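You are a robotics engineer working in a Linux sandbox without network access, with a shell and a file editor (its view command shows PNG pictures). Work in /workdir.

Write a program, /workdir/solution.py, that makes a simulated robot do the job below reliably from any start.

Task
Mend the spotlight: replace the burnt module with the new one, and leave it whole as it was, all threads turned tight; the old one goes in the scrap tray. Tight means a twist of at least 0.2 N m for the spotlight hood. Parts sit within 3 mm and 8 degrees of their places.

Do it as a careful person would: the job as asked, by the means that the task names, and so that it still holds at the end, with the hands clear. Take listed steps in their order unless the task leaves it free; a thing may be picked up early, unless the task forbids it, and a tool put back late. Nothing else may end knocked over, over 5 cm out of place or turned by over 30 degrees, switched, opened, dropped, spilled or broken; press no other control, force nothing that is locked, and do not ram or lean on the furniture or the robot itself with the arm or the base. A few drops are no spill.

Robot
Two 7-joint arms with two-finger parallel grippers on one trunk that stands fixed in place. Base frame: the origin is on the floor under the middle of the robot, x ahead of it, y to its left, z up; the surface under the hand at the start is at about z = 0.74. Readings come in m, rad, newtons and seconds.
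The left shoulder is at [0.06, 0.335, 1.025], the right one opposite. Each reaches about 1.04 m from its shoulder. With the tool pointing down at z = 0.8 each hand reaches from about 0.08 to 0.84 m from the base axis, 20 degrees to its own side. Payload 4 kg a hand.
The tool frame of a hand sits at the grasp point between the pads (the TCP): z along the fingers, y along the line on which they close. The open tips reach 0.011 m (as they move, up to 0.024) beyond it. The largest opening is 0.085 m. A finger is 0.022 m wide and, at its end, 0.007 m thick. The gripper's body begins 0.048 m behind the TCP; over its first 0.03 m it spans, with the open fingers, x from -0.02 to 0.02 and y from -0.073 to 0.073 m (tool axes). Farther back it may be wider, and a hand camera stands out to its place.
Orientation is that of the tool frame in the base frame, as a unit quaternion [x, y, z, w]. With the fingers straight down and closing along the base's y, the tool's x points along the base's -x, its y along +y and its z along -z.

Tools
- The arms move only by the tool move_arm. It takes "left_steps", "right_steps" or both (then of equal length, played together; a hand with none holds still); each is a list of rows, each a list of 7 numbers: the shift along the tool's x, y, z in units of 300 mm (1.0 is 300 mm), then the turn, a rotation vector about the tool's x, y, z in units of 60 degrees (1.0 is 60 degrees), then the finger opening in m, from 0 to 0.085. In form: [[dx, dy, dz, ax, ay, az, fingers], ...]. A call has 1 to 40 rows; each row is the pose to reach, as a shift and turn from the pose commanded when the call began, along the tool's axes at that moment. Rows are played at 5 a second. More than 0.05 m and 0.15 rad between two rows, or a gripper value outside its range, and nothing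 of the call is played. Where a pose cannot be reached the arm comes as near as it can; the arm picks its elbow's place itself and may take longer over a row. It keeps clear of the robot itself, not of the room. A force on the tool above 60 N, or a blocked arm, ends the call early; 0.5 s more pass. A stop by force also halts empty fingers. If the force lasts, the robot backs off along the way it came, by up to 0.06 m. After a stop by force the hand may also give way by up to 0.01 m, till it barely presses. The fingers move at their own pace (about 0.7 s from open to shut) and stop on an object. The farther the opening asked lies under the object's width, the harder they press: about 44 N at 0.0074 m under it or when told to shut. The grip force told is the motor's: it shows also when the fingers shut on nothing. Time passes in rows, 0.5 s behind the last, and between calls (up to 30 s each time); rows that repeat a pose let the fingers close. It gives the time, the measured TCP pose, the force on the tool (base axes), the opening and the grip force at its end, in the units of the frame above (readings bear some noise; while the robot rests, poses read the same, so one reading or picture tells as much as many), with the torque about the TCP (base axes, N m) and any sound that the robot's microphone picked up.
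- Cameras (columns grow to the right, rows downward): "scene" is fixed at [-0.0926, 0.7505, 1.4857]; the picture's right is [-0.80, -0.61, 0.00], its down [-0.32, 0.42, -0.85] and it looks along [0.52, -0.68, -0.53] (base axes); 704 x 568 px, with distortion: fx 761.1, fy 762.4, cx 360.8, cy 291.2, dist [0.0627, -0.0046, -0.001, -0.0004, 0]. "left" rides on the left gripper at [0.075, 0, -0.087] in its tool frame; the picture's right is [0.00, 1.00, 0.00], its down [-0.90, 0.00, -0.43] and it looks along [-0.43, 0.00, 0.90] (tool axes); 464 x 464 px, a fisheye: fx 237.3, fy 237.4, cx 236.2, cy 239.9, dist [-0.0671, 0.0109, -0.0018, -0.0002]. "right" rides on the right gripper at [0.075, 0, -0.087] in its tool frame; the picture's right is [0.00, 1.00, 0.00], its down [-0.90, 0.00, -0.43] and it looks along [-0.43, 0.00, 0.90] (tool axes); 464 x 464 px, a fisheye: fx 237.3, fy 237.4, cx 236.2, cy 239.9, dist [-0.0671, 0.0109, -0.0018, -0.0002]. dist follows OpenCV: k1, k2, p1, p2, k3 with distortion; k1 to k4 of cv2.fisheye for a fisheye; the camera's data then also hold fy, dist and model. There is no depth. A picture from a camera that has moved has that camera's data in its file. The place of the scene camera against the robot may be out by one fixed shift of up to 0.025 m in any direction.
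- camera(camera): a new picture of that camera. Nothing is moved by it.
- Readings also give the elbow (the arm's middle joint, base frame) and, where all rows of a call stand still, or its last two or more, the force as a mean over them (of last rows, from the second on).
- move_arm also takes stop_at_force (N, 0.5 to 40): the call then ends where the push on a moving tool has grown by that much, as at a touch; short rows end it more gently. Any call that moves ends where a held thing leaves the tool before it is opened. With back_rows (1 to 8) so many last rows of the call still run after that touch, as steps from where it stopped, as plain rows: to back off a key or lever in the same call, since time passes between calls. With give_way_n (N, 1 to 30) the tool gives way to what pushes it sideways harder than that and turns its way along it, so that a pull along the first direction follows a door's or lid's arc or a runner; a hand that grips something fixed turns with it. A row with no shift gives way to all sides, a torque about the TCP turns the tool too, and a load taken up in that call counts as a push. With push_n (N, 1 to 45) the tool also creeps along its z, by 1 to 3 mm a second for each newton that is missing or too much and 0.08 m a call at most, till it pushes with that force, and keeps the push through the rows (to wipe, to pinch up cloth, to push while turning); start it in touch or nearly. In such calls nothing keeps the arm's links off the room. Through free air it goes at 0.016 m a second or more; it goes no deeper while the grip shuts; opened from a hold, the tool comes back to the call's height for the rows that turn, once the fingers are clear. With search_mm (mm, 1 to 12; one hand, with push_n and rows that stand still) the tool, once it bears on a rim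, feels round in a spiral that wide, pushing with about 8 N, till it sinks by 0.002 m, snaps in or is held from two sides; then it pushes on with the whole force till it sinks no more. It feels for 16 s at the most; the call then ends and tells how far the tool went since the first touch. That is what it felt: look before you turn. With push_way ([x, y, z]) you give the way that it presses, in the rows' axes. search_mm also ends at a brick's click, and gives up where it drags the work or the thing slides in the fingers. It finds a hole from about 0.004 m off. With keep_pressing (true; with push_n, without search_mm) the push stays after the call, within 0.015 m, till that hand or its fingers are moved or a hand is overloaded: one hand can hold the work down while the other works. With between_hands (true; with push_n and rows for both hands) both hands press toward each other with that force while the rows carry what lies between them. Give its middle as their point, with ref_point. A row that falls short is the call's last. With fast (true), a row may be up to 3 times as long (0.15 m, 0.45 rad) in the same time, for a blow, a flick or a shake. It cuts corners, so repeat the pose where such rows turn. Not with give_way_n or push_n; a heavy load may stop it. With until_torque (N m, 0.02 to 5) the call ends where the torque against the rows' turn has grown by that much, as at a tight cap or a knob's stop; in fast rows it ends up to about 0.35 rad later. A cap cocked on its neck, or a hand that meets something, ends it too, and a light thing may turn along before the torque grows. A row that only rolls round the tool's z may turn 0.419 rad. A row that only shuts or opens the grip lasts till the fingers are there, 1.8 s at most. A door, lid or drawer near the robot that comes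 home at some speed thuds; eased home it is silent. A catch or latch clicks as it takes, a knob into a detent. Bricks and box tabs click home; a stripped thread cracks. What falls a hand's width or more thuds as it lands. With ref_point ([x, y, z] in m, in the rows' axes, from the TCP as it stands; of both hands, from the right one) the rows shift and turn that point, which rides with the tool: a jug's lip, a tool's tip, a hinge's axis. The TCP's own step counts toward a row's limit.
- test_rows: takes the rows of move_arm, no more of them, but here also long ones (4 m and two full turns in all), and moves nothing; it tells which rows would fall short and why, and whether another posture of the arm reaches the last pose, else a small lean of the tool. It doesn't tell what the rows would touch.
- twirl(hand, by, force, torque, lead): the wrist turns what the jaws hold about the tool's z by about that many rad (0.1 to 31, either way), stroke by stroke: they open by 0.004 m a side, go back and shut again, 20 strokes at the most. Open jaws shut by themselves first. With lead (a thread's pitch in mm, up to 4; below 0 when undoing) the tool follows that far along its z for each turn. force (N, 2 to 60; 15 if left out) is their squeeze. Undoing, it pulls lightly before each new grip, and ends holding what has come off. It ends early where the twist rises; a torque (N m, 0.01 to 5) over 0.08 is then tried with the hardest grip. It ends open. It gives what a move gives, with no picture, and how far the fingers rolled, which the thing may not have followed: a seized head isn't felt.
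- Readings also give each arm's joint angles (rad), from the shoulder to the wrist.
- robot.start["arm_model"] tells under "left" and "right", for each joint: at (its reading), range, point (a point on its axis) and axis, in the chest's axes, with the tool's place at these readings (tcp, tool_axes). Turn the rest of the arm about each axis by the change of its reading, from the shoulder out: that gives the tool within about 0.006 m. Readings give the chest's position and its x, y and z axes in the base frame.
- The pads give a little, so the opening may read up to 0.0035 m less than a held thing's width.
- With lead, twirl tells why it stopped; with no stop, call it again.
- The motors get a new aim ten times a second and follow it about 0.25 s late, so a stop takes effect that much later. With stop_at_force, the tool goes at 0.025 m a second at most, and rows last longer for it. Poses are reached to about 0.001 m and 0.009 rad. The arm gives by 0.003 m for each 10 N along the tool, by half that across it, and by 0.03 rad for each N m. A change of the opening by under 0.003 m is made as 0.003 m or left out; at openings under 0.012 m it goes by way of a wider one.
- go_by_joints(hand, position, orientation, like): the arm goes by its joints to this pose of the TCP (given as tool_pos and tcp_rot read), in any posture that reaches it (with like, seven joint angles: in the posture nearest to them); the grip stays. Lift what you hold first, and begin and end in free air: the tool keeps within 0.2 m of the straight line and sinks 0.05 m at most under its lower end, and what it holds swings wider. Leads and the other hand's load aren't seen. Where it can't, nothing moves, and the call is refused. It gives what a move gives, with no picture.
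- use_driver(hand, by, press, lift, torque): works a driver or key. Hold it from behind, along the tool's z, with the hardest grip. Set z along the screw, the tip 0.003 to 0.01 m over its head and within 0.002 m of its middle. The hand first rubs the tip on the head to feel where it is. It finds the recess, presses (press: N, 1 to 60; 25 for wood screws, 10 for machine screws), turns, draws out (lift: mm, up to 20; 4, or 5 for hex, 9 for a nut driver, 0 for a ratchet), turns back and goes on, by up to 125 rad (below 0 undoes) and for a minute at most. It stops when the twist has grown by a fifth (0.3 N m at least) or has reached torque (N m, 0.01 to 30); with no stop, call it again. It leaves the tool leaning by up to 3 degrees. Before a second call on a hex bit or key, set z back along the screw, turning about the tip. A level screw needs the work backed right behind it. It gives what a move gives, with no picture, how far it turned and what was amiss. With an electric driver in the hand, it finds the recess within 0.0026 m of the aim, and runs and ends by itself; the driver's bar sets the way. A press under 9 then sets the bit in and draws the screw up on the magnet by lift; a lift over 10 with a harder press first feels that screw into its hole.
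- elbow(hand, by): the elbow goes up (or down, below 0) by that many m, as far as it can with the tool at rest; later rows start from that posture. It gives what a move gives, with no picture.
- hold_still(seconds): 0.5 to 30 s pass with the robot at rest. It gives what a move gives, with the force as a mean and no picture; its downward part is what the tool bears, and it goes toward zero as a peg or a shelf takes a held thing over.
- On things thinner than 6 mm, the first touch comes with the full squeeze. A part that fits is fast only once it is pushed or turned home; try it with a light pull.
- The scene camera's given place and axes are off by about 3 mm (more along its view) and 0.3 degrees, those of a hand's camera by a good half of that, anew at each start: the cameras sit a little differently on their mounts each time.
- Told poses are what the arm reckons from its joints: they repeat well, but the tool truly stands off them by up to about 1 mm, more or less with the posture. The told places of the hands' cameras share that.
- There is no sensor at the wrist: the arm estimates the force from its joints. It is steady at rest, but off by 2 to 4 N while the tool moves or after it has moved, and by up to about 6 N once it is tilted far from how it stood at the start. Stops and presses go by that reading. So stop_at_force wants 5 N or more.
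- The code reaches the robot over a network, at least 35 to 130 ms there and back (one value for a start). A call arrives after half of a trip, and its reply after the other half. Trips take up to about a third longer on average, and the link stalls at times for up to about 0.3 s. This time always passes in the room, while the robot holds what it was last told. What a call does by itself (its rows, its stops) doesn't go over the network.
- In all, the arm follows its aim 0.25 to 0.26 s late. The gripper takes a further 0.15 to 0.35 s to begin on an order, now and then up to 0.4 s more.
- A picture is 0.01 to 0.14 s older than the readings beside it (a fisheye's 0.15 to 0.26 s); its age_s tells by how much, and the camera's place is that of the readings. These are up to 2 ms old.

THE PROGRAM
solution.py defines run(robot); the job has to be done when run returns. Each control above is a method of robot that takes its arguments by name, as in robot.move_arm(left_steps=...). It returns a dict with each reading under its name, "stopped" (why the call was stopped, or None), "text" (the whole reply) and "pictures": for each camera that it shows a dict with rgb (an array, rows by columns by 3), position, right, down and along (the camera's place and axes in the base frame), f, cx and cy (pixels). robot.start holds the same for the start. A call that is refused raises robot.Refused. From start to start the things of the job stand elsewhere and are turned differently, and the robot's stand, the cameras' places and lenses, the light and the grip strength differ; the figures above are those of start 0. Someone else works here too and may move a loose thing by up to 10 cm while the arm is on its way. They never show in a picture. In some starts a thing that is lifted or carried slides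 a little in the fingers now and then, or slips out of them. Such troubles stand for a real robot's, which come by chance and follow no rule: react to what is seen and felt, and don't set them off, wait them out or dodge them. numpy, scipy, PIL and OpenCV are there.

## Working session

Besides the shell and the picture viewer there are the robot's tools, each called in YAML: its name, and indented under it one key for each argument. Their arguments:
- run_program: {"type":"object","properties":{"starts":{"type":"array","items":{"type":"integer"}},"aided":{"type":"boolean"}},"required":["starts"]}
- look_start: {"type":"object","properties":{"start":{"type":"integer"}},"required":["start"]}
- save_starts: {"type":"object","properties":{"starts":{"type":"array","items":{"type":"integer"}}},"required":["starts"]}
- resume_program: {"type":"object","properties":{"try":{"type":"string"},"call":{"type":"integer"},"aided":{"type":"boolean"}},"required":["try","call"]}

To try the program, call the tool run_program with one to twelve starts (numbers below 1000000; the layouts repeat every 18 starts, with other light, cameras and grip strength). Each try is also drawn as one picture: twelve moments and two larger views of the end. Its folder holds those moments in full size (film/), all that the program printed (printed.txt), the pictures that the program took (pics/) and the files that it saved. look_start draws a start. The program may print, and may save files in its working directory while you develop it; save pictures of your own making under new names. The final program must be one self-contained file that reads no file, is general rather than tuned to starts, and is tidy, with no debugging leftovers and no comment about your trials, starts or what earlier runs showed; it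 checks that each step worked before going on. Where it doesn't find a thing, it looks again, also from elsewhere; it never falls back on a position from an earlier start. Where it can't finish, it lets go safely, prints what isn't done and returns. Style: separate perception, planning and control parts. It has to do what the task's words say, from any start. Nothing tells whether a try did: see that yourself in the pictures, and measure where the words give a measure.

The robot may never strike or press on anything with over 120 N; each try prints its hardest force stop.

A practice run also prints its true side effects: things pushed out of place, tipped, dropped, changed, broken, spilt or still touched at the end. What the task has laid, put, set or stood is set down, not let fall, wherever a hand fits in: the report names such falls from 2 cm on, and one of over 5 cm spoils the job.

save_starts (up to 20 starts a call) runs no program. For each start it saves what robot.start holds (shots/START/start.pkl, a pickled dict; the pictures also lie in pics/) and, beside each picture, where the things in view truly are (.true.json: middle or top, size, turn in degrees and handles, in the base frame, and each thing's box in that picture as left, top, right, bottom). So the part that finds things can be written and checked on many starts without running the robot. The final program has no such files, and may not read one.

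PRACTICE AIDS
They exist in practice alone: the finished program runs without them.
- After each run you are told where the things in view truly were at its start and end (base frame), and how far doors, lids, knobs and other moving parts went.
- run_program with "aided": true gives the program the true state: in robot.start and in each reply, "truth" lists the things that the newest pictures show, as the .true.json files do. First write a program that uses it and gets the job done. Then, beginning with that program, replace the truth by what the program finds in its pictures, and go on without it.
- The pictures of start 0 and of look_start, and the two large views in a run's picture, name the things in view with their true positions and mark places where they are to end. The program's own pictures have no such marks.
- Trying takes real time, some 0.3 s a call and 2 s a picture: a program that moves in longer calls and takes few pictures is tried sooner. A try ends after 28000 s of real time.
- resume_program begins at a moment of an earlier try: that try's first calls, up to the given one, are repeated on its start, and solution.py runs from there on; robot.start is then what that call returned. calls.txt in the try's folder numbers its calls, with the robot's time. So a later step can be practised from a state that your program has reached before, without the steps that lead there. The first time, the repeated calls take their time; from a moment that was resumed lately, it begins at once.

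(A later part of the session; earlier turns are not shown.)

```bash
cd /workdir && sed -n 1,420p dev/src/b_perception.py
```

```text
# ======================================================================================================
# Perception
# ======================================================================================================

TABLE_HUE = np.array([-0.67, -0.29])    # log(red / green) and log(blue / green) of the table top
WORKSPACE = np.array([0.57, 0.0, TABLE]), 0.58    # middle and half width of the square that is searched
FOUND = 0.55    # least match, from 0 to 1, at which a thing counts as seen


def ramp(value, zero, one):
    return np.clip((value - zero) / (one - zero), 0, 1)


def circle(radius, height, angles):
    return np.stack([radius * np.cos(angles), radius * np.sin(angles), np.full(len(angles), height)], axis=-1)


def lattice(*ranges):
    return np.stack(np.meshgrid(*ranges, indexing="ij"), axis=-1).reshape(-1, len(ranges))


def around(half, step):
    count = round(half / step)
    return np.arange(-count, count + 1) * step


def balance(image):
    """For each pixel: log(red / green) and log(blue / green) without the colour cast that the table top shows, the
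    brightness against the table top, and how far it is overexposed, from 0 to 1."""
    hue = np.log(image[..., [0, 2]] / image[..., [1]])
    table = (hue[..., 0] < -0.3) & (hue[..., 1] < -0.08) & (image[..., 1] > 50)
    cast, level = np.zeros(2), 145.0
    if table.mean() > 0.02:
        cast = np.clip(0.9 * (np.median(hue[table], axis=0) - TABLE_HUE), -0.1, 0.1)
        level = np.median(image[..., 1][table])
    cut_off = ramp(image, 250, 258)
    colours = image / np.exp([cast[0], 0, cast[1]]).astype(np.float32)
    colours += cut_off * (colours.max(axis=2, keepdims=True) - colours)
    red, green, blue = np.log(colours).transpose(2, 0, 1)
    return red - green, blue - green, image.max(axis=2) / np.float32(level), cut_off[..., 1]


class View:
    """A fisheye picture, its camera, and how well each pixel matches each of the colours on the bench."""

    def __init__(self, picture, tool_frame, camera_offset):
        self.tool_frame = tool_frame
        self.told_position = np.array(picture["position"])
        self.correct(camera_offset)
        self.axes = np.array([picture["right"], picture["down"], picture["along"]])
        self.focal = np.array([picture["f"], picture["fy"]])
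        self.centre = np.array([picture["cx"], picture["cy"]])
        self.distortion = picture["dist"]

        image = cv2.GaussianBlur(picture["rgb"].astype(np.float32), (0, 0), 0.8) + 6
        red, blue, light, glare = balance(image)
        bluish = ramp((blue - red) * (1 + glare), 0.07, 0.14)
        self.layers = {
            "table": ramp(red, -0.25, -0.42) * ramp(light, 0.15, 0.28),
            "plain": ramp(np.abs(red + 0.04), 0.26, 0.14) * ramp(blue, -0.22, -0.12) * ramp(light, 0.22, 0.36),
            "yellow": ramp(blue, -0.08, -0.25) * ramp(red, -0.15, -0.03) * ramp(red, 0.4, 0.25),
            "brown": ramp(red, 0.04, 0.12) * ramp(red, 0.65, 0.45) * ramp(blue, -0.04, -0.12),
            "red": ramp(red, 0.4, 0.6),
            "tinted": bluish * ramp(blue + 0.02 * glare, -0.04, 0.01) * ramp(light, 0.8, 1.1),
            "glass": bluish * ramp(blue, -0.16, -0.08) * ramp(light, 0.5, 0.7),
            "light": np.log(image[..., 2] + 20),
            "edges": np.dstack([np.sqrt(image.mean(axis=2)) / 10, red * ramp(light, 0.1, 0.4),
                                blue * ramp(light, 0.1, 0.4) / 2]),
        }
        layers = self.layers
        washed_out = layers["plain"] * glare * ramp(light, 1.7, 1.55)    # in a bright picture the lens is white
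        layers["lens"] = np.maximum(layers["tinted"], washed_out)
        layers["glass"] = np.maximum(layers["glass"], washed_out)
        layers["ground"] = np.maximum(layers["table"], layers["red"])
        layers["dark"] = ramp(light, 0.7, 0.55) * (1 - np.maximum(layers["ground"], layers["brown"]))
        layers["pale"] = layers["plain"] * (1 - np.maximum(layers["dark"], layers["tinted"]))

    def correct(self, camera_offset):
        self.position = self.told_position + self.tool_frame @ camera_offset

    def project(self, points):
        local = (points - self.position) @ self.axes.T
        radius = np.hypot(local[..., 0], local[..., 1]) + 1e-12
        angle = np.arctan2(radius, local[..., 2])
        bent = angle * np.polyval([*self.distortion[::-1], 1], angle ** 2)
        return local[..., :2] * (bent / radius)[..., None] * self.focal + self.centre

    def sample(self, layer, points):
        """Values of a layer at an array of rows by columns of points.  "not" before its name inverts it."""
        if layer.startswith("not "):
            return 1 - self.sample(layer[4:], points)
        pixels = self.project(points).astype(np.float32)
        return cv2.remap(self.layers[layer].astype(np.float32), pixels, None, cv2.INTER_LINEAR)

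    def contrast(self, outside, inside):
        """How much of an edge there is between pairs of points, from 0 to 1."""
        return np.tanh(np.linalg.norm(self.sample("edges", outside) - self.sample("edges", inside), axis=-1) / 0.3)


class Plan:
    """A square grid on the bench, onto which pictures are laid out as seen from above."""

    def __init__(self, middle, half, step):
        self.step = step
        steps = around(half, step)
        self.points = (lattice(steps, steps, [0.0]) + at(middle, 0.0)).reshape(len(steps), len(steps), 3)

    def layer(self, view, name, z):
        return view.sample(name, self.points + z * UP)

    def ring_mean(self, values, inner, outer):
        steps = around(outer + self.step, self.step)
        distance = np.hypot(steps[:, None], steps[None])
        kernel = ramp(distance, outer + self.step / 2, outer - self.step / 2)
        if inner:
            kernel *= ramp(distance, inner - self.step / 2, inner + self.step / 2)
        return cv2.filter2D(values, -1, (kernel / kernel.sum()).astype(np.float32))

    def peak(self, values, margin=0.0):
        """The place and the value of the greatest of the values that lies no nearer than `margin` to the edge."""
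        inner = (slice(round(margin / self.step), len(values) - round(margin / self.step)),) * 2
        index = np.unravel_index(np.argmax(values[inner]), values[inner].shape)
        return self.points[inner][index], float(values[inner][index])


# What a part looks like from above: rings of (colour, height over its foot, radii, share that is enough).
LOOKS = {
    BODY: [("plain", 0.068, 0, 0.021, 0.9), ("not plain", 0.068, 0.032, 0.038, 0.4)],
    OLD: [("brown", 0.011, 0.010, 0.019, 0.85), ("not brown", 0.011, 0.024, 0.029, 0.9)],
    NEW: [("yellow", 0.014, 0, 0.0055, 0.9), ("plain", 0.011, 0.011, 0.019, 0.85),
          ("not brown", 0.011, 0.011, 0.019, 0.9)],
    OPTICS: [("lens", 0.031, 0, 0.019, 0.8), ("not lens", 0.031, 0.026, 0.031, 0.9),
             ("not yellow", 0.031, 0, 0.008, 0.9), ("not ground", 0.031, 0.0195, 0.0225, 0.9)],
    LENS: [("lens", 0.013, 0, 0.019, 0.8), ("not lens", 0.013, 0.026, 0.031, 0.9),
           ("not yellow", 0.013, 0, 0.008, 0.9)],
    REFLECTOR: [("dark", 0.022, 0.0205, 0.023, 0.8), ("not dark", 0.022, 0.026, 0.031, 0.4)],
    HOOD: [("plain", 0.055, 0.0215, 0.0275, 1.0), ("not plain", 0.055, 0.010, 0.018, 0.7)],
}
# The hood with the lens in it, part of which may mirror the lights.
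SHUT_LOOKS = [("plain", 0.055, 0.0215, 0.0275, 1.0), ("plain", 0.055, 0.0245, 0.0275, 0.9),
              ("not tinted", 0.055, 0.0215, 0.0275, 0.8), ("not lens", 0.055, 0.031, 0.036, 0.65),
              ("lens", 0.048, 0, 0.014, 0.65)]

# The circular edges of a part: (radius, height over its foot, half of the arc that shows on the camera's side).
WHOLE, NEAR = np.pi, 1.0
MODULE_RIMS = [(0.0208, 0.011, WHOLE), (0.0068, 0.014, WHOLE), (0.0208, 0.0, NEAR)]
RIMS = {
    BODY: [(0.0243, 0.068, WHOLE)],
    OLD: MODULE_RIMS,
    NEW: MODULE_RIMS,
    OPTICS: [(0.0235, 0.031, WHOLE)],
    LENS: [(0.0235, 0.013, WHOLE)],
    REFLECTOR: [(0.0235, 0.022, WHOLE)],
    HOOD: [(0.029, 0.055, WHOLE), (0.020, 0.055, WHOLE)],
}

# The colour of a part from any side, and the length of its wall.  The optics are known by the height of their lens.
OUTLINES = {OLD: ("brown", 0.011), NEW: ("pale", 0.011), OPTICS: ("glass", 0.009), LENS: ("glass", 0.009),
            REFLECTOR: ("dark", 0.022), HOOD: ("pale", 0.055)}


def spot(views, looks, middle, half, hidden=0.0):
    """The place of a foot near `middle` that best matches the looks, and how well it does, from 0 to 1.
    `hidden`, from 0 to 1, is how far a match in the best view alone is enough.  Grazing views do not count."""
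    plan = Plan(middle, half + 0.045, 0.002 if half > 0.05 else 0.001)
    scores = []
    for view in views:
        sight = view.position - plan.points - (middle[2] + looks[0][1]) * UP
        score = ramp(sight[..., 2] / np.linalg.norm(sight, axis=2), 0.3, 0.42)
        for colour, height, inner, outer, enough in looks:
            share = plan.ring_mean(plan.layer(view, colour, middle[2] + height), inner, outer)
            score = score * (0.9 * np.minimum(1, share / enough) + 0.1 * share)
        scores.append(score)
    place, score = plan.peak(hidden * np.max(scores, axis=0) + (1 - hidden) * np.mean(scores, axis=0), 0.045)
    return at(place, middle[2]), score


def rim_strength(view, part, feet, blur):
    """How much of an edge lies on the rims of a part, for each of several places of its foot."""
    facing = bearing(view.position - feet.mean(axis=0))
    outside, inside = (np.vstack([circle(radius + side * blur, height, facing + around(arc, 0.015 / np.sqrt(radius)))
                                  for radius, height, arc in RIMS[part]]) for side in (1, -1))
    return view.contrast(feet[:, None] + outside, feet[:, None] + inside).mean(axis=1)


def fit_rims(views, part, foot, sideways=0.004, upwards=0.0):
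    """Refine the place of a part's foot by its rims."""
    towards_cameras = np.mean([view.position for view in views], axis=0) - foot - RIMS[part][0][1] * UP
    directions = np.array([[1, 0, 0], [0, 1, 0], towards_cameras / towards_cameras[2]])
    for step, blur in ((0.0008, 0.001), (0.0003, 0.0007), (0.0001, 0.0006)):
        feet = foot + lattice(around(sideways, step), around(sideways, step), around(upwards, 2 * step)) @ directions
        foot = feet[np.argmax(sum(rim_strength(view, part, feet, blur) for view in views))]
        sideways, upwards = 1.2 * step, 3 * step * (upwards > 0)
    return foot


def find_loose(views, part, middle, half, least=FOUND):
    """The foot of a part that stands on the table or in the tray near `middle`, or None."""
    looks = LOOKS[part] + [("ground", 0.0, part.radius + 0.008, part.radius + 0.016, 0.35)]
    foot, score = spot(views, looks, middle, half, hidden=0.7)
    return foot if score > least else None


def find_in_lamp(views, part, axis, half, least=FOUND):
    """The foot of a part that is on top of the lamp near `axis`, or None."""
    foot, score = spot(views, SHUT_LOOKS if part is HOOD else LOOKS[part], at(axis, part.seat), half)
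    return foot if score > least else None


def find_top(views, axis):
    """The uppermost part of the lamp at `axis` and the place of its foot, or None."""
    for part in (HOOD, OPTICS, REFLECTOR, OLD, NEW, BODY):
        foot = find_in_lamp(views, part, axis, 0.012, least=0.7)
        if foot is not None:
            below, above = {BODY: (0.0, 0.0), OPTICS: (0.02, 0.012)}.get(part, (0.004, 0.012))
            foot = fit_rims(views, part, foot + (above - below) / 2 * UP, 0.003, (above + below) / 2)
            if foot[2] < part.seat - 0.008:    # the lens lies on the module, without the reflector
                return LENS, foot + (OPTICS.height - LENS.height) * UP
            return part, foot
    return None


def find_slide(view, part, foot):
    """Where the foot of a held part is that may have slid down in the fingers."""
    feet = foot - np.arange(-0.002, 0.02, 0.0002)[:, None] * UP
    return feet[np.argmax(rim_strength(view, part, feet, 0.0006))]


def outline_match(view, part, centres, axes):
    """How well the outline of a part shows, from 0 to 1, for each of several middles and axes."""
    def normalised(vectors):
        return vectors / np.linalg.norm(vectors, axis=-1, keepdims=True)

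    colour, length = OUTLINES[part]
    sight = normalised(centres - view.position)
    across = normalised(np.cross(sight, axes) + 1e-9)
    along = np.cross(across, sight)
    radial = np.cross(across, axes) * np.sign(np.sum(sight * axes, axis=1))[:, None]
    angles = np.r_[rad(np.arange(7.5, 360, 15)), 0, 0, 0, np.pi, np.pi, np.pi][:, None]
    ends = np.r_[np.sign(np.sin(angles[:-6, 0])), -0.6, 0, 0.6, -0.6, 0, 0.6][:, None]
    points = (centres[:, None] + ends * length / 2 * axes[:, None]
              + part.radius * (np.cos(angles) * across[:, None] + np.sin(angles) * radial[:, None]))
    facing = np.abs(np.sum(sight * axes, axis=1))[:, None, None] + 0.1
    outwards = 0.0016 * normalised(facing * np.cos(angles) * across[:, None] + np.sin(angles) * along[:, None])
    edge = view.contrast(points + outwards, points - outwards).mean(axis=1)
    filling = view.sample(colour, centres[:, None] + 0.85 * (points - centres[:, None])).mean(axis=1)
    return edge * np.minimum(1, filling / 0.5)


def fit_outline(views, part, places, tilt):
    """How well a part at about this tilt matches the views at the best of some places, and how it lies there."""
    def best(options):
        centres = options[:, :3]
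        axes = Rotation.from_rotvec(options[:, 3:] @ np.eye(2, 3)).apply(UP)
        scores = np.mean([outline_match(view, part, centres, axes) for view in views], axis=0)
        index = np.argmax(scores)
        return options[index], float(scores[index]), Fallen(part, centres[index], axes[index])

    rise = 0.0265 if part is OPTICS else part.radius * np.sin(tilt) + part.height / 2 * np.cos(tilt)
    option = best(np.array([[*(place + rise * UP), *(tilt * unit(angle)[:2])] for place in places
                            for angle in rad(np.arange(0, 360, 15) if tilt else [0])]))[0]
    for step in (0.002, 0.002, 0.002, 0.001, 0.0005):
        shifts, turns = around(step, step), around(40 * step, 40 * step) if tilt else [0.0]
        option, score, fallen = best(option + lattice(shifts, shifts, shifts, turns, turns))
    return score - 0.05 * np.sin(2 * tilt) ** 2 - 0.01 * (tilt > 0), fallen


def is_upright(views, fallen):
    """Whether a part that lies flat shows its top.  The lens has a darker ring round the boss on its underside."""
    part = fallen.part
    if part is OPTICS:
        return True
    if part is LENS:
        rings = fallen.centre + np.array([circle(radius, 0.0045, around(3, 0.1)) for radius in (0.0155, 0.0205)])
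        return np.median([np.subtract(*view.sample("light", rings)) for view in views]) < 0.11
    mirror = [("not dark", 0.016, 0.0, 0.016, 0.5)] * (part is REFLECTOR)
    return spot(views, LOOKS[part] + mirror, fallen.centre - part.height / 2 * UP, 0.003)[1] > 0.7


def identify(views, parts, ground, half, may_lean):
    """Which of the parts lies near a place on the ground and how, or None."""
    places = ground + lattice(around(half, 0.003), around(half, 0.003), [0.0])
    tilts = rad([0, 30, 60, 90] if may_lean else [0, 90])
    fits = [fit_outline(views, part, places, tilt) for part in parts for tilt in tilts if part is not OPTICS or not tilt]
    score, fallen = max(fits, key=lambda fit: fit[0])
    if score < 0.6:
        return None
    if abs(fallen.axis[2]) > np.cos(rad(12)):
        return replace(fallen, axis=UP if is_upright(views, fallen) else -UP)
    return fallen


def find_strays(views, posts):
    """Places on the table at which something besides the known posts hides the ground in all views."""
    plan = Plan(*WORKSPACE, 0.003)
    hidden = [np.maximum(plan.layer(view, "not ground", TABLE + 0.012), plan.layer(view, "glass", TABLE + 0.012))
              for view in views]
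    ground = ndimage.binary_opening(np.min(hidden, axis=0) < 0.3, iterations=4)
    near_ground = ndimage.distance_transform_edt(~ground) * plan.step < 0.04
    free = ndimage.distance_transform_edt(np.pad(near_ground, 1))[1:-1, 1:-1] * plan.step > 0.055
    for x, y, top, radius in posts:
        free &= np.linalg.norm(plan.points - [x, y, 0], axis=2) > radius + 0.004 + 0.08 * (top - TABLE)
    share = np.min([plan.ring_mean(layer * free, 0, 0.024) for layer in hidden], axis=0)
    share = ndimage.gaussian_filter(share, 1)
    peaks = (share == ndimage.maximum_filter(share, 11)) & (share > 0.14)
    return [at(place, TABLE) for place in plan.points[peaks][np.argsort(-share[peaks])]]


def find_holes(view, foot):
    """Direction of the line through the two holes of a module."""
    angles = np.arange(360) * rad(1)
    points = np.array([foot + circle(PIN_OFFSET + shift, 0.011, angles) for shift in (-0.001, 0, 0.001)])
    light = view.sample("light", points).mean(axis=0)
    depth = ndimage.grey_closing(light, size=45, mode="wrap") - light
    folded = ndimage.gaussian_filter1d(np.sqrt(depth.reshape(2, -1) + 0.01).sum(axis=0), 3, mode="wrap")
    near = np.argmax(folded) + np.arange(-12, 13)
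    weights = np.maximum(folded[near % 180] - (folded.max() + np.median(folded)) / 2, 1e-9)
    return float(rad(near @ weights / weights.sum()))


def find_heading(views, axis):
    """The direction from the lamp's axis to its driver box, or None."""
    def top(headings, across, along):
        local = lattice(across, along) + [BOX_OFFSET, 0]
        turned = (local[:, 0] + 1j * local[:, 1]) * np.exp(1j * headings[:, None])
        return at(axis, BOX_TOP) + np.stack([turned.real, turned.imag, np.zeros(turned.shape)], axis=-1)

    def edges(view, headings):
        along, across, both = around(0.045, 0.005), around(0.012, 0.004), np.array([-1, 1])
        sides = [np.hstack([top(headings, both * (BOX_WIDTH / 2 + gap), along),
                            top(headings, across, both * (BOX_LENGTH / 2 + gap))]) for gap in (0.001, -0.001)]
        return view.contrast(*sides).mean(axis=1)

    headings = rad(np.arange(-180, 180, 1.0))
    points = top(headings, around(0.015, 0.005), around(0.047, 0.005))
    shows = np.mean([(view.sample("plain", points) - 2 * view.sample("table", points)).mean(axis=1)
                     for view in views], axis=0)
    headings = headings[np.argmax(shows)] + rad(around(10, 0.25))
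    strength = np.mean([edges(view, headings) for view in views], axis=0)
    return float(headings[np.argmax(strength)]) if shows.max() > 0.3 else None


def find_lamp(views):
    """The shut lamp, anywhere on the table, or None."""
    looks = SHUT_LOOKS + [("table", TABLE - HOOD.seat, 0.036, 0.044, 0.35), ("not table", -0.03, 0, 0.025, 0.8)]
    foot, score = spot(views, looks, at(WORKSPACE[0], HOOD.seat), WORKSPACE[1], hidden=0.7)
    heading = find_heading(views[:2], foot) if score > FOUND else None
    return None if heading is None else Lamp(at(foot, TABLE), heading)


def find_tray(views, middle, half):
    """The tray near `middle`, or None.  What a hand hides of it counts neither for nor against a place."""
    plan = Plan(middle, half + 0.09, 0.003)
    evidence = np.mean([plan.layer(view, "red", TRAY_RIM) - plan.layer(view, "table", TRAY_RIM) for view in views],
                       axis=0)
    steps = around(0.09, plan.step)
    best = -np.inf, None
    for angle in rad(np.arange(0, 180, 3)):
        along = lattice(steps, steps, [0.0]) @ np.array([unit(angle), unit(angle + np.pi / 2)]).T
        kernel = ramp(np.max(np.abs(along) - np.array(TRAY_SIZE) / 2, axis=1), 0.0015, -0.0015).reshape(len(steps), -1)
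        place, score = plan.peak(cv2.filter2D(evidence, -1, (kernel / kernel.sum()).astype(np.float32)), 0.09)
        if score > best[0]:
            best = score, Tray(at(place, TABLE), float(angle))
    return best[1] if best[0] > 0.3 else None


def map_table(views, posts):
    """Points of bare table, and points on the outline of what stands on it besides the known posts."""
    plan = Plan(*WORKSPACE, 0.005)
    bare = np.any([plan.layer(view, "table", TABLE) > 0.5 for view in views], axis=0)
    known, taken = np.zeros_like(bare), np.zeros_like(bare)
    for view in views:
        hidden = np.zeros(bare.shape, np.uint8)
        for x, y, top, radius in posts:
            scale = (view.position[2] - TABLE) / (view.position[2] - top)
            ends = np.array([[x, y], view.position[:2] + scale * ([x, y] - view.position[:2])])
            first, last = np.round((ends - plan.points[0, 0, :2]) / plan.step).astype(int)[:, ::-1].tolist()
            cv2.line(hidden, first, last, 1, int(2 * (scale * radius + 0.014) / plan.step))
        known |= hidden > 0
        taken |= (plan.layer(view, "plain", TABLE) > 0.5) & (hidden == 0)
    taken = ndimage.binary_closing(ndimage.binary_opening(taken & ~bare, np.ones((3, 3))), np.ones((5, 5)))
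    outline = taken & ~ndimage.binary_erosion(taken)
    inside = ndimage.distance_transform_edt(ndimage.binary_closing(bare | known & ~taken)) * plan.step > 0.04
    return plan.points[::3, ::3][inside[::3, ::3]] + TABLE * UP, plan.points[outline][::2, :2]


def calibrate(views, axis):
    """From views of the shut hood at several wrist rolls: how far the camera stands off its told place, in
    tool axes, and how far the views disagree."""
    feet = [fit_rims([view], HOOD, at(axis, HOOD.seat), 0.012, 0.011) for view in views]
    z = np.median([foot[2] for foot in feet])
    seen = np.array([fit_rims([view], HOOD, at(foot, z), 0.005) for view, foot in zip(views, feet)])
    terms = np.vstack([np.hstack([np.eye(3)[:, :2], -view.tool_frame]) for view in views])
    measured = (seen - HOOD.seat * UP).ravel()
    solution = np.linalg.lstsq(terms, measured, rcond=None)[0]
    return solution[2:], float(np.abs(terms @ solution - measured).max())
```

```bash
cd /workdir && sed -n 421,700p dev/src/b_perception.py; cat dev/src/x_dev.py; cat dev/t9.py; ls runs | tail -30; ls dev/keep dev/keep/028_start47 | head -30
```

```text
import pickle, traceback, functools, sys
np.set_printoptions(suppress=True, precision=4, linewidth=200)
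class Dev:
    known={}; seen={}; log=[]; calls=[]; n=0; link=None; out=None; depth=0; job=None
NAME={HOOD:'spotlight hood',OPTICS:'reflector',REFLECTOR:'reflector',LENS:'spotlight lens',OLD:'burnt module',NEW:'module'}
def say(*a):
    print('%4.0f #%-3d'%(Dev.link.readings['time'] if Dev.link else 0,Dev.n),'  '*Dev.depth,*a,file=Dev.out,flush=True)
def tfoot(part):
    T=Dev.known
    try:
        if part is BODY: b=T['spotlight body']; return at(np.array(b['centre'])-0.0335*unit(rad(b['yaw']+90)),TABLE)
        if part is OPTICS: t=T['spotlight lens']; return at(t['centre'],t['foot_top_z'][1]-0.031)
        t=T[NAME[part]]; return at(t['centre'],t['foot_top_z'][0])
    except KeyError: return np.full(3,np.nan)
def err(foot,part): return np.round(1000*(foot-tfoot(part)),1)
_call=Link.call
def call(s,control,**kw):
    Dev.link=s
    try: rep=_call(s,control,**kw)
    except Trouble as t: say('REFUSED',t); raise
    Dev.n+=1
    Dev.seen={t['name']:t for t in rep.get('truth',[]) if 'centre' in t}; Dev.known.update(Dev.seen)
    read={k:v for k,v in s.readings.items() if k not in('pictures','truth','text','arm_model')}
    ex=[l for l in rep['text'].split('\n') if not l.startswith(('left','right','chest','time','taken','stopped: stopped in row','stopped in row'))]
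    if ex: say('!!',ex)
    if rep['stopped'] and 'as much as was asked' not in rep['stopped']: say('STOP',rep['stopped'])
    tag='/'.join(f.name for f in traceback.extract_stack() if f.name not in('call','wrapped','look','run','_run','<module>','attempt') and f.filename==traceback.extract_stack()[-1].filename)
    Dev.calls.append(dict(n=Dev.n,control=control,read=read,truth=Dev.seen,stopped=rep['stopped'],tag=tag))
    if control=='camera' and kw['camera']!='scene':
        arm=s.arms[LEFT if kw['camera']=='left' else RIGHT]
        Dev.log.append(dict(n=Dev.n,tag=tag,cam=kw['camera'],read=read,truth=Dev.seen,known=dict(Dev.known),off=arm.camera_offset))
    return rep
Link.call=call
def short(x):
    return x.name if isinstance(x,(Part,Side)) else x.side.name if isinstance(x,Arm) else '%s y%.0f l%.0f'%(np.round(x.position,3),np.degrees(x.yaw),np.degrees(x.lean)) if isinstance(x,Pose) else '' if isinstance(x,(Bench,list)) else (x.part.name,x.centre,x.axis) if isinstance(x,Fallen) else x
def trace(cls,name,after=None,enter=True):
    f=getattr(cls,name)
    def wrapped(s,*a,**k):
        if enter: say(name,*map(short,a))
        Dev.depth+=1
        try: r=f(s,*a,**k)
        except Trouble as t: say('TROUBLE in',name,t); raise
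        finally: Dev.depth-=1
        if after: say(' ->',name,*after(s,r,*a))
        return r
    setattr(cls,name,wrapped)
def a_inspect(s,r,*a):
    b=s.bench; top=b.stack[-1]; T=Dev.known
    return top.name,r,'dz %.1f'%(1000*(b.places[top][2]-top.seat)),'err',err(b.places[top],top),'off axis',np.round(1000*(b.places[top]-b.lamp.axis)[:2],1),'axis',b.lamp.axis[:2],'hd %.1f'%np.degrees(b.lamp.heading),T.get('spotlight body',{}).get('yaw',np.nan)+90
def a_part(s,r,*a):
    t=Dev.known.get(NAME[s.part],{}); x=()
    if s.part is NEW: x=('holes err %.1f'%np.degrees(wrap(find_holes(r,s.foot)-rad(t.get('yaw',np.nan)),np.pi)),)
    return (s.part.name,'foot',s.foot,'err',err(s.foot,s.part),'in hand',np.round(1000*s.part_offset,1),'tilt',t.get('tilt'),*x)
for n in 'stand_up tip find_loose_parts make_ready turn_lamp hold_lamp release_lamp take_out unscrew put_in pick_up carry set_down shift seat screw_on scrap let_go'.split(): trace(Job,n)
trace(Job,'find_things',lambda s,r:(s.worker.side.name,np.degrees([s.bench.lamp.heading,s.working_heading]),err(s.bench.lamp.axis,BODY),err(s.bench.places[NEW],NEW)))
trace(Job,'inspect',a_inspect,False)
trace(Job,'calibrate_camera',lambda s,r,*a:(s.worker.calibrated,1000*s.worker.camera_offset),False)
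trace(Job,'sight',lambda s,r,arm,part:(part.name,'moved %.1f'%(1000*r[1]),s.bench.places[part],'err',err(s.bench.places[part],part)),False)
trace(Job,'tighten',lambda s,r,slack:(r,slack,[round(c['read'][s.worker.side.name+'_wrist_torque'][2]-slack,2) for c in Dev.calls[-30:] if 'tighten' in c['tag']],[c['truth']['spotlight hood']['yaw']-c['truth']['spotlight body']['yaw'] for c in Dev.calls[-30:] if 'tighten' in c['tag'] and 'spotlight hood' in c['truth'] and 'spotlight body' in c['truth']]))
trace(Arm,'look_at_part',a_part,False)
trace(Job,'slide_lamp')
trace(Job,'lean_over_lamp',lambda s,r:('err',err(s.bench.lamp.axis,BODY)),False)
_track=Job.track
def track(s,views):
    b=s.bench; P=dict(b.places); ax=b.lamp.axis; _track(s,views)
    if ax is not b.lamp.axis: say('TRACK lamp',ax,b.lamp.axis,'err',err(b.lamp.axis,BODY))
    for p in b.loose:
        if P[p] is not b.places[p]: say('TRACK',p.name,P[p],b.places[p],'err',err(b.places[p],p))
Job.track=track
def a_ex(s,r,place,parts,*a):
    if r is None: return (place,None,[p.name[:4] for p in parts])
    t=Dev.seen.get(NAME[r.part],{}); return (r.part.name,r.centre,'tilt %.0f'%np.degrees(r.tilt),'true',t.get('centre'),t.get('tilt'))
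trace(Job,'examine',a_ex,False)
_run=run
def run(robot):
    Dev.out=open('dev.txt','w')
    try: _run(robot)
    except Exception: traceback.print_exc(file=Dev.out); print('CRASH',traceback.format_exc()[-400:])
    finally:
        say('end',[(n,t['centre'],t['yaw'],t['tilt']) for n,t in Dev.known.items()])
        pickle.dump(Dev.log,open('log.pkl','wb')); pickle.dump(Dev.calls,open('calls.pkl','wb'))
exec(open('/workdir/dev/ev.py').read())
def triples(pat):
    for r in sorted(glob.glob(pat)):
        if not os.path.exists(r+'/pics') or not os.path.exists(r+'/log.pkl'): continue
        L=pickle.load(open(r+'/log.pkl','rb'))
        F=sorted((x[:-4] for x in glob.glob(r+'/pics/*.png') if not os.path.basename(x).startswith('000') and 'scene' not in x),key=lambda x:int(os.path.basename(x).split('_')[0]))
        if len(F)<len(L): continue
        idx=[i for i,e in enumerate(L) if e['tag'].endswith('inspect/circle') or e['tag'].endswith('inspect')]
        k=0
        while k+2<len(idx):
            t=idx[k:k+3]
            if t[2]-t[0]!=2: k+=1; continue
            k+=3
            def load(t=t,L=L,F=F):
                es=[]
                for i in t:
                    e=dict(L[i]); e['pic']=json.load(open(F[i]+'.json')); e['pic']['rgb']=np.array(Image.open(F[i]+'.png').convert('RGB')); es.append(e)
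                return es
            yield r.split('/')[-1],L[t[-1]],load
if __name__=='__main__':
  for pat in ('/workdir/dev/keep/*','/workdir/runs/02[0123]_*'):
    for r,e,load in triples(pat):
        T=e['known']
        if 'spotlight lens' not in T or 'spotlight body' not in T: continue
        ax=tlamp(T).axis; l=T['spotlight lens']; h=T['spotlight hood']
        if apart(l['centre'],ax)>0.012 or apart(h['centre'],ax)<0.02: continue
        if '023_start32' in r and e['n']>190: continue
        vs=[V(x) for x in load()]
        f,s=spot(vs,LOOKS[OPTICS],at(ax,OPTICS.seat),0.012); f2,s2=spot(vs,LOOKS[LENS],at(f,NEW.top),0.004)
        z=fit_rims(vs,OPTICS,f-0.004*UP,0.003,0.016)
        print(r,e['n'],'true top %.3f tilt %s'%(l['foot_top_z'][1],l['tilt']),'scores %.3f %.3f'%(s,s2),'fit top %.4f'%(z[2]+0.031),np.round(1000*(z-l['centre'])[:2],1),flush=True)
021_start18
021_start20
021_start22
021_start24
021_start27
021_start29
021_start30
021_start33
021_start34
021_start35
022_start35
023_start13
023_start19
023_start21
023_start23
023_start25
023_start28
023_start32
023_start8
027_start40
027_start47
027_start50
027_start64
027_start70
027_start92
028_start42
028_start47
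028_start51
028_start63
028_start92
dev/keep:
017_start4
018_start14
018_start3
018_start5
018_start8
019_start1
019_start3
019_start8
023_start32
028_start47

dev/keep/028_start47:
calls.pkl
dev.txt
log.pkl
pics
```

```bash
cd /workdir && cat dev/src/c_planning.py
```

```text
# ======================================================================================================
# Planning
# ======================================================================================================

UPPER_ARM, FOREARM, WRIST_TO_TCP = 0.42, 0.314, 0.3095
CAMERA = np.array([0.075, 0.0, -0.087])    # in tool axes
FULL_STRETCH = 0.724    # shoulder to wrist, with the elbow still a little bent
WORKING_STRETCH, EASY_STRETCH, LEAST_STRETCH = 0.72, 0.70, 0.29
TRAVEL = 0.905          # TCP height at which an empty hand passes over everything
AMPLE = 0.025           # more clearance than this is no better
HEADROOM = 0.02         # kept under a carried part, which may slide in the fingers
HOLD_LEAN, SLIDING_LEAN = rad(35), rad(25)
HOLD_OPENING = 0.056
TIP_LENGTH, FINGER_WIDTH = 0.022, 0.022    # how far gripping fingers reach beyond the TCP, and how wide they are
TIPPING_LEANS = rad(25), rad(-65)          # the leans at which the hand still keeps clear of the table
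ROLLS = rad(10), rad(300)      # the wrist's range
STROKE = rad(170), rad(290)    # wrist rolls between which the camera keeps away from the holding hand


def finger_depth(lean):
    """How far leaning fingers reach below the TCP."""
    return TIP_LENGTH * np.cos(lean) + FINGER_WIDTH / 2 * abs(np.sin(lean))


@dataclass(frozen=True)
class Side:
    """Where an arm stands and what it reaches."""
    name: str
    sign: int

    @property
    def shoulder(self):
        return np.array([0.06, 0.335 * self.sign, 1.025])

    @property
    def rest(self):
        return self.pose(np.array([0.35, 0.46 * self.sign, 0.98]))

    def outward(self, point):
        return bearing(point - self.shoulder)

    def pose(self, point, roll=rad(20), lean=0.0):
        """The wrist's roll is counted from the arm's own direction."""
        return Pose(point, self.outward(point) + self.sign * roll, lean)

    def roll(self, pose):
        return self.sign * (pose.yaw - self.outward(pose.position))

    def stretch(self, pose):
        return float(np.linalg.norm(pose.backed(WRIST_TO_TCP).position - self.shoulder))

    def reaches(self, pose, stretch=FULL_STRETCH):
        """Whether the arm gets to a pose while the other one rests."""
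        return (LEAST_STRETCH <= self.stretch(pose) <= stretch
                and apart(pose.position, OTHER[self].rest.position) > 0.25)

    def vantage_points(self, place):
        """Points over or nearly over a place at which the upright hand can turn about."""
        points = at(place, TRAVEL) + around(0.15, 0.01)[:, None] * unit(self.outward(place))
        return [point for point in points if self.reaches(Pose(point, 0.0), EASY_STRETCH)]

    def pull(self, place):
        """The shift that brings a place to where the upright hand can work over it."""
        if self.stretch(Pose(at(place, TRAVEL), 0.0)) < WORKING_STRETCH:
            return np.zeros(3)
        return at([place, *self.vantage_points(place)][-1] - place, 0.0)

    def posture(self, pose):
        """Rough joint angles of the elbow-up posture at a pose."""
        angles = [-self.sign * self.outward(pose.position), 0.5, -0.2, 1.4, 0.1, 1.3, 2.9 - self.roll(pose)]
        return [float(angle) for angle in angles]

    def spheres(self, pose, opening):
        """The hand and the forearm as spheres: rows of x, y, z, radius."""
        fingers = np.array([[0, opening / 2 + 0.006, 0.008, 0.013], [0, opening / 2 + 0.016, -0.025, 0.017],
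                            [0, 0.053, -0.065, 0.023]])
        hand = np.vstack([fingers, fingers * [1, -1, 1, 1], [0.078, 0, -0.095, 0.033], [-0.05, 0, -0.13, 0.022],
                          [0, 0, -0.10, 0.045], [0, 0, -0.17, 0.05], [0, 0, -0.24, 0.055], [0, 0, -WRIST_TO_TCP, 0.06]])
        hand[:, :3] = pose.position + hand[:, :3] @ pose.frame.T
        wrist = hand[-1, :3]
        stretch = np.linalg.norm(wrist - self.shoulder)
        along = (stretch ** 2 + UPPER_ARM ** 2 - FOREARM ** 2) / (2 * stretch)
        elbow = (self.shoulder + along / stretch * (wrist - self.shoulder)
                 + np.sqrt(max(0.0, UPPER_ARM ** 2 - along ** 2)) * UP)
        return np.vstack([hand, [[*point, 0.06] for point in np.linspace(wrist, elbow, 6)[1:]]])

    def grasp(self, part, foot, roll=rad(20), lean=0.0):
        """The pose at which the pads lie on a part's sides."""
        height = max(part.grip, finger_depth(lean))
        pose = self.pose(foot + height * UP, roll, lean)
        return pose.shifted(-min(height - part.height / 2, 0.02) * np.tan(lean) * unit(pose.yaw))

    def hold(self, lamp):
        """The pose at which the hand holds the near end of the driver box, leaning away from the lamp."""
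        yaw = wrap(lamp.heading - self.sign * np.pi / 2)
        return Pose(at(lamp.box - 0.045 * unit(yaw), 0.77), yaw, HOLD_LEAN)


LEFT, RIGHT = Side("left", 1), Side("right", -1)
OTHER = {LEFT: RIGHT, RIGHT: LEFT}


def block_posts(centre, angle, size, top, radius=0.012):
    """A rectangular block as upright posts: rows of x, y, top, radius."""
    steps = [np.linspace(-1, 1, int(edge / 0.015) + 1) * (edge / 2 - radius) for edge in size]
    return at(centre, top) @ np.eye(3, 4) + lattice(*steps, [radius]) @ np.array(
        [[*unit(angle), 0], [*unit(angle + np.pi / 2), 0], [0, 0, 0, 1]])


def box_posts(lamp):
    return block_posts(lamp.box, lamp.heading, (BOX_WIDTH, BOX_LENGTH), BOX_TOP)


def tray_posts(tray):
    return np.vstack([block_posts(tray.centre + sign * (across / 2 - 0.004) * unit(angle), angle, (0.008, along),
                                  TRAY_RIM, 0.004)
                      for angle, (across, along) in ((tray.angle, TRAY_SIZE), (tray.angle + np.pi / 2, TRAY_SIZE[::-1]))
                      for sign in (-1, 1)])


def line_of_sight(pose, part, foot):
    """Spheres that fill the room between the hand's camera and the top of a part."""
    return np.linspace([*(pose.position + pose.frame @ CAMERA), 0.0], [*(foot + part.height * UP), part.radius], 8)[2:6]


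def gaps_beside(spheres, posts):
    return np.linalg.norm(spheres[:, None, :2] - posts[None, :, :2], axis=2) - posts[None, :, 3]


@dataclass
class Bench:
    """What is known to stand on the table, and the plans that follow from it."""
    lamp: Lamp
    tray: Tray
    stack: list                  # the parts that make up the lamp, from the body upwards
    places: dict                 # part -> place of its foot, for the loose parts and the lamp's top part
    failed: list                 # pairs of a side and a pose that it did not get to
    bare: np.ndarray = ()        # points of the table on which things may be put
    border: np.ndarray = ()      # points at which something else stands on the table
    taken: np.ndarray = None     # spheres that the holding arm or the turning box takes up

    @property
    def loose(self):
        return [part for part in self.places if part not in self.stack]

    @property
    def missing(self):
        present = self.stack + self.loose
        present += [REFLECTOR, LENS] * (OPTICS in present)
        return [part for part in (OLD, NEW, REFLECTOR, LENS, HOOD) if part not in present]

    @property
    def next_part(self):
        options = {BODY: [NEW], NEW: [OPTICS, REFLECTOR], REFLECTOR: [LENS], OPTICS: [HOOD]}[self.stack[-1]]
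        return next(part for part in options if part in self.loose)

    @property
    def ceiling(self):
        """The height over which no loose part is met, wherever it may have been moved."""
        return max([TABLE] + [self.places[part][2] + part.height for part in self.loose])

    @property
    def safe_height(self):
        """The TCP height down to which open fingers meet nothing that may have been moved."""
        return max(self.ceiling, self.stack[-1].top if self.taken is None else TABLE) + 0.03

    @property
    def tray_side(self):
        return min((LEFT, RIGHT), key=lambda side: apart(side.shoulder, self.tray.centre))

    def note_top(self, top, foot):
        """Take note of the part that is seen on top of the lamp.  What was thought to lie over it is lost."""
        module = top if top in (OLD, NEW) else NEW if NEW in self.stack else OLD
        self.places = {part: self.places[part] for part in self.loose} | {top: foot}
        self.stack = {BODY: [], module: [BODY], HOOD: [BODY, module, OPTICS]}.get(top, [BODY, module]) + [top]

    def ground(self, point):
        return at(point, TRAY_FLOOR if self.tray.contains(point) else TABLE)

    def posts(self, without=()):
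        """The things on the table as upright posts: rows of x, y, top, radius."""
        posts = [[[*self.places[part][:2], self.places[part][2] + part.height, part.radius]]
                 for part in self.loose if part not in without]
        if BODY not in without:
            posts += [[[*self.lamp.axis[:2], self.stack[-1].top, BODY.radius]], box_posts(self.lamp)]
        return np.vstack(posts + [tray_posts(self.tray)])

    def clearance(self, spheres, without=()):
        """Least gap between the spheres and the things.  What stands at the border leans away from the table."""
        posts = self.posts(without)
        beside, above = gaps_beside(spheres, posts), spheres[:, None, 2] - posts[None, :, 2]
        gaps = [np.where(above > 0, np.hypot(np.maximum(beside, 0), above), beside).min(axis=1)]
        if len(self.border):
            beside = np.linalg.norm(spheres[:, None, :2] - self.border[None], axis=2).min(axis=1)
            gaps.append(beside + 0.35 * (spheres[:, 2] - TABLE))
        if self.taken is not None:
            gaps.append((np.linalg.norm(spheres[:, None, :3] - self.taken[None, :, :3], axis=2)
                         - self.taken[None, :, 3]).min(axis=1))
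        return float((np.min(gaps, axis=0) - spheres[:, 3]).min())

    def crowding(self, spheres, without=()):
        """The cost of too little clearance: 0 where it is ample, over 10 where there is none."""
        room = min(AMPLE, self.clearance(spheres, without))
        return 100 * (AMPLE - room) + 10 * (room < 0.002)

    def doubt(self, side, pose):
        """The cost of being like poses that have failed."""
        return 2.5 * sum(side is other_side and apart(pose.position, other.position) < 0.03
                         and abs(pose.yaw - other.yaw) < rad(25) for other_side, other in self.failed)

    def grasps(self, side, part, foot, upright=False):
        """All ways to take or to put a part whose foot is at a place, as pairs of cost and pose."""
        without = (part, BODY) if foot[2] > TRAY_RIM else (part,)
        options = []
        for lean in rad([0] if upright else [0, 8, 16, 24, 32]):
            for roll in np.linspace(*ROLLS, 30) if lean == 0 else rad([0, 10, 20, 30, 40, 160, 180, 200]):
                pose = side.grasp(part, foot, roll, lean)
                if side.reaches(pose.shifted(0.05 * UP)):
                    hidden = self.clearance(line_of_sight(pose, part, foot), without) < 0
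                    cost = self.crowding(side.spheres(pose, part.opening), without) + self.doubt(side, pose)
                    options.append((cost + 2 * lean + 3 * hidden, pose))
        return options

    def best_grasp(self, side, part, foot, present, upright=False):
        """The cheapest grasp from the hand's present pose and its cost, which is infinite where there is none."""
        options = [(cost + 0.1 * abs(pose.yaw - present.yaw), pose)
                   for cost, pose in self.grasps(side, part, foot, upright)]
        return min(options, key=lambda option: option[0], default=(np.inf, None))

    def keyed_grasp(self, side, holes, present):
        """The cheapest grasp of the new module from which the wrist can bring its holes over the pins."""
        options = []
        for cost, pose in self.grasps(side, NEW, self.places[NEW], upright=True):
            yaw = self.seating_yaw(side, pose.yaw + self.lamp.pins - holes)
            seating = Pose(at(self.lamp.axis, NEW.seat + NEW.grip), yaw)
            cost += self.crowding(side.spheres(seating, NEW.opening), (BODY,))
            options.append((cost + 0.1 * abs(pose.yaw - present.yaw) + 0.15 * abs(yaw - pose.yaw), pose))
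        return min(options, key=lambda option: option[0], default=(np.inf, None))

    def seating_yaw(self, side, yaw):
        """Of the yaws that differ by half turns, the one that keeps the camera farthest from the holding hand."""
        middle = side.pose(self.lamp.axis, ROLLS[1] - np.pi / 2).yaw
        return middle + wrap(yaw - middle, np.pi)

    def route(self, side, part, start, goal, floor):
        """Poses that carry a part from over `start` to over `goal`: straight, or round what is high."""
        across = unit(bearing(goal.position - start.position) + np.pi / 2)
        straight, *bent = (self.way(side, part, [start, start.towards(goal, 0.5).shifted(shift * across), goal], floor)
                           for shift in (0.0, -0.08, 0.08, -0.16, 0.16))
        free = [way for way in bent if all(
            side.reaches(pose, EASY_STRETCH) and self.clearance(side.spheres(pose, 2 * part.radius), (part,)) > 0.01
            for pose in way[len(way) // 4:-len(way) // 4])]
        return min([straight, *free], key=lambda way: sum((pose.position[2] - part.grip - TABLE) ** 2 for pose in way))

    def way(self, side, part, corners, floor):
        """Poses along straight lines between the corners, as low as the things on the way allow."""
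        line = corners[:1]
        for start, end in zip(corners, corners[1:]):
            count = 1 + int(max(apart(start.position, end.position) / 0.015, abs(end.yaw - start.yaw) / 0.1,
                                abs(end.lean - start.lean) / 0.07))
            line += [start.towards(end, (step + 1) / count) for step in range(count)]
        posts = np.vstack([self.posts((part,)), [0.0, 0.0, max(floor, self.ceiling), 10.0]])
        heights = []
        for pose in line:
            spheres = np.vstack([side.spheres(pose, 2 * part.radius),
                                 [*(pose.position + (part.radius - part.grip) * UP), part.radius]])
            rise = posts[None, :, 2] + HEADROOM - (spheres[:, 2] - spheres[:, 3])[:, None]
            heights.append(pose.position[2] + rise[gaps_beside(spheres, posts) < spheres[:, 3:] + 0.02].max())
        heights[0] = max(heights[0], line[0].position[2])
        steps = np.arange(len(line))
        return [pose.level(np.max(heights - 0.02 * np.abs(steps - step))) for step, pose in enumerate(line)]

    def leads_to_lamp(self, side, part, foot):
        """Whether the straight way from a place to the lamp leaves room for a hand."""
        return all(self.clearance(side.spheres(side.pose(point, np.mean(STROKE)), 0.04), (BODY, part)) > 0
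                   for point in np.linspace(at(foot, TRAVEL), at(self.lamp.axis, TRAVEL), 6))

    def is_handy(self, side, part, foot):
        """Whether a hand can take a part upright, at many rolls if it is keyed, and carry it to the lamp."""
        easy = sum(cost < 0.8 for cost, pose in self.grasps(side, part, foot, upright=True))
        return easy >= (12 if part is NEW else 3) and self.leads_to_lamp(side, part, foot)

    def is_in_the_way(self, part):
        return self.clearance(np.array([[*self.places[part], part.radius]]), (part, BODY)) < 0.012

    def has_room(self, place, radius=0.07):
        return self.clearance(np.array([[*at(place, TABLE), radius]])) > 0

    def admits(self, foot):
        """Whether a loose part can be at a place at which it seems to be seen."""
        return foot is not None and self.clearance(np.array([[*foot, 0.015]]), self.loose) > 0

    def rule_out(self, place):
        self.bare = self.bare[np.linalg.norm(self.bare - at(place, TABLE), axis=1) > 0.09]

    def parking(self, side, part, present, future, taker):
        """The pose at which a hand puts down the part that it holds: near by, and handy for the side that takes it
        again on the `future` bench."""
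        def detour(place):
            return 10 * apart(place, present.position) + 3 * apart(place, self.lamp.axis) + 2 * place[0]

        fallback = None
        for place in sorted(self.bare, key=detour):
            if not (self.has_room(place) and future.has_room(place)):
                continue
            options = [(cost + 0.3 * abs(pose.yaw - present.yaw), pose) for cost, pose in self.grasps(side, part, place)
                       if cost - 2 * pose.lean < 0.5 and abs(pose.lean - present.lean) < 0.01]
            if options:
                pose = min(options, key=lambda option: option[0])[1]
                if taker.reaches(Pose(at(place, 0.86), 0.0), EASY_STRETCH) and future.is_handy(taker, part, place):
                    return pose
                fallback = fallback or pose
        if fallback is None:
            raise Trouble(f"there is no room on the table for the {part.name}")
        return fallback

    def tipping_grasp(self, fallen):
        """The side and the pose at which a fallen part is taken, and the lean at which it is then put down a
        quarter turn nearer to upright.  The hand tips it by raising the camera."""
        flat, steep = fallen.tilt > rad(150), fallen.tilt > rad(110)
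        options = []
        for side, lean in product((LEFT, RIGHT), (0.0, TIPPING_LEANS[0])):
            rise = max(0.012, self.ground(fallen.centre)[2] + finger_depth(lean) + 0.001 - fallen.centre[2])
            top_at_camera = side.roll(Pose(fallen.centre, bearing(-fallen.axis)))
            for roll in np.linspace(*ROLLS, 30) if flat else (top_at_camera + np.array([0, np.pi])) % (2 * np.pi):
                pose = side.pose(fallen.centre, roll, lean).backed(rise / np.cos(lean))
                wrong_way = not flat and unit(pose.yaw) @ fallen.axis > 0
                if roll <= ROLLS[1] and side.reaches(pose) and side.reaches(pose.level(TRAVEL)):
                    cost = (self.crowding(side.spheres(pose, fallen.part.opening), (fallen.part,))
                            + self.doubt(side, pose) + 4 * wrong_way + 3 * (steep != (lean > 0))
                            + 0.2 * abs(roll - rad(60)) + 2 * abs(side.stretch(pose) - 0.45))
                    turn = rad(90) if flat or wrong_way else fallen.tilt - rad(90) * steep
                    options.append((cost, side, pose, max(TIPPING_LEANS[1], lean - turn)))
        cost, *plan = min(options, key=lambda option: option[0], default=[np.inf])
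        if cost > 12:
            raise Trouble(f"the {fallen.part.name} has fallen where no hand can take it")
        return plan

    def tipping_place(self, side, lean):
        """A pose low over free table at which the hand can lean far over to its own side."""
        for place in sorted(self.bare, key=lambda place: apart(place, [0.44, 0.2 * side.sign])):
            pose = side.pose(at(place, TABLE + 0.025), rad(100), lean)
            if self.has_room(place, 0.09) and self.clearance(side.spheres(pose, 0.085)) > AMPLE:
                return pose
        raise Trouble("there is no room on the table to tip a part over")

    def moving(self, lamp, holder=None):
        """The bench with the lamp slid to a place and turned to a heading, and with the room taken that this and
        the hold need."""
        stages = ([replace(self.lamp, axis=axis) for axis in np.linspace(self.lamp.axis, lamp.axis, 3)[:-1]]
                  + [replace(lamp, heading=heading) for heading in np.linspace(self.lamp.heading, lamp.heading, 10)])
        taken = np.vstack([box_posts(stage) for stage in stages] + [[*lamp.axis, BODY.radius]])
        taken[:, 2] = TABLE + 0.01
        if holder:
            taken = np.vstack([taken, holder.spheres(holder.hold(lamp), HOLD_OPENING)])
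        return replace(self, lamp=lamp, taken=taken)

    def at_work(self, worker, heading):
        """The bench as it is while one side works on the lamp and the other holds it."""
        return self.moving(Lamp(self.lamp.axis + worker.pull(self.lamp.axis), heading), OTHER[worker])

    def choose_roles(self):
        """The working side, and the heading to which the lamp is turned for the other side to hold it."""
        options = []
        for worker, turn in product((RIGHT, LEFT), rad(np.arange(-150, 151, 5))):
            holder, future = OTHER[worker], self.at_work(worker, self.lamp.heading + turn)
            hold = holder.hold(future.lamp)
            if not rad(-10) <= holder.roll(hold) <= rad(50):
                continue
            stretch = worker.stretch(Pose(at(self.lamp.axis, TRAVEL), 0.0))
            cost = (abs(turn) + 0.4 * (abs(turn) > 0.01) + 30 * max(0, stretch - 0.69) + 3 * (stretch > WORKING_STRETCH)
                    + 100 * max(0, holder.stretch(hold.backed(0.07)) - EASY_STRETCH)
                    + replace(self, taken=None).crowding(future.taken, (BODY, *self.loose))
                    + 0.9 * (future.is_in_the_way(NEW) or not future.is_handy(worker, NEW, self.places[NEW])))
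            options.append((cost, worker, future.lamp.heading))
        return min(options, key=lambda option: option[0])[1:]
```

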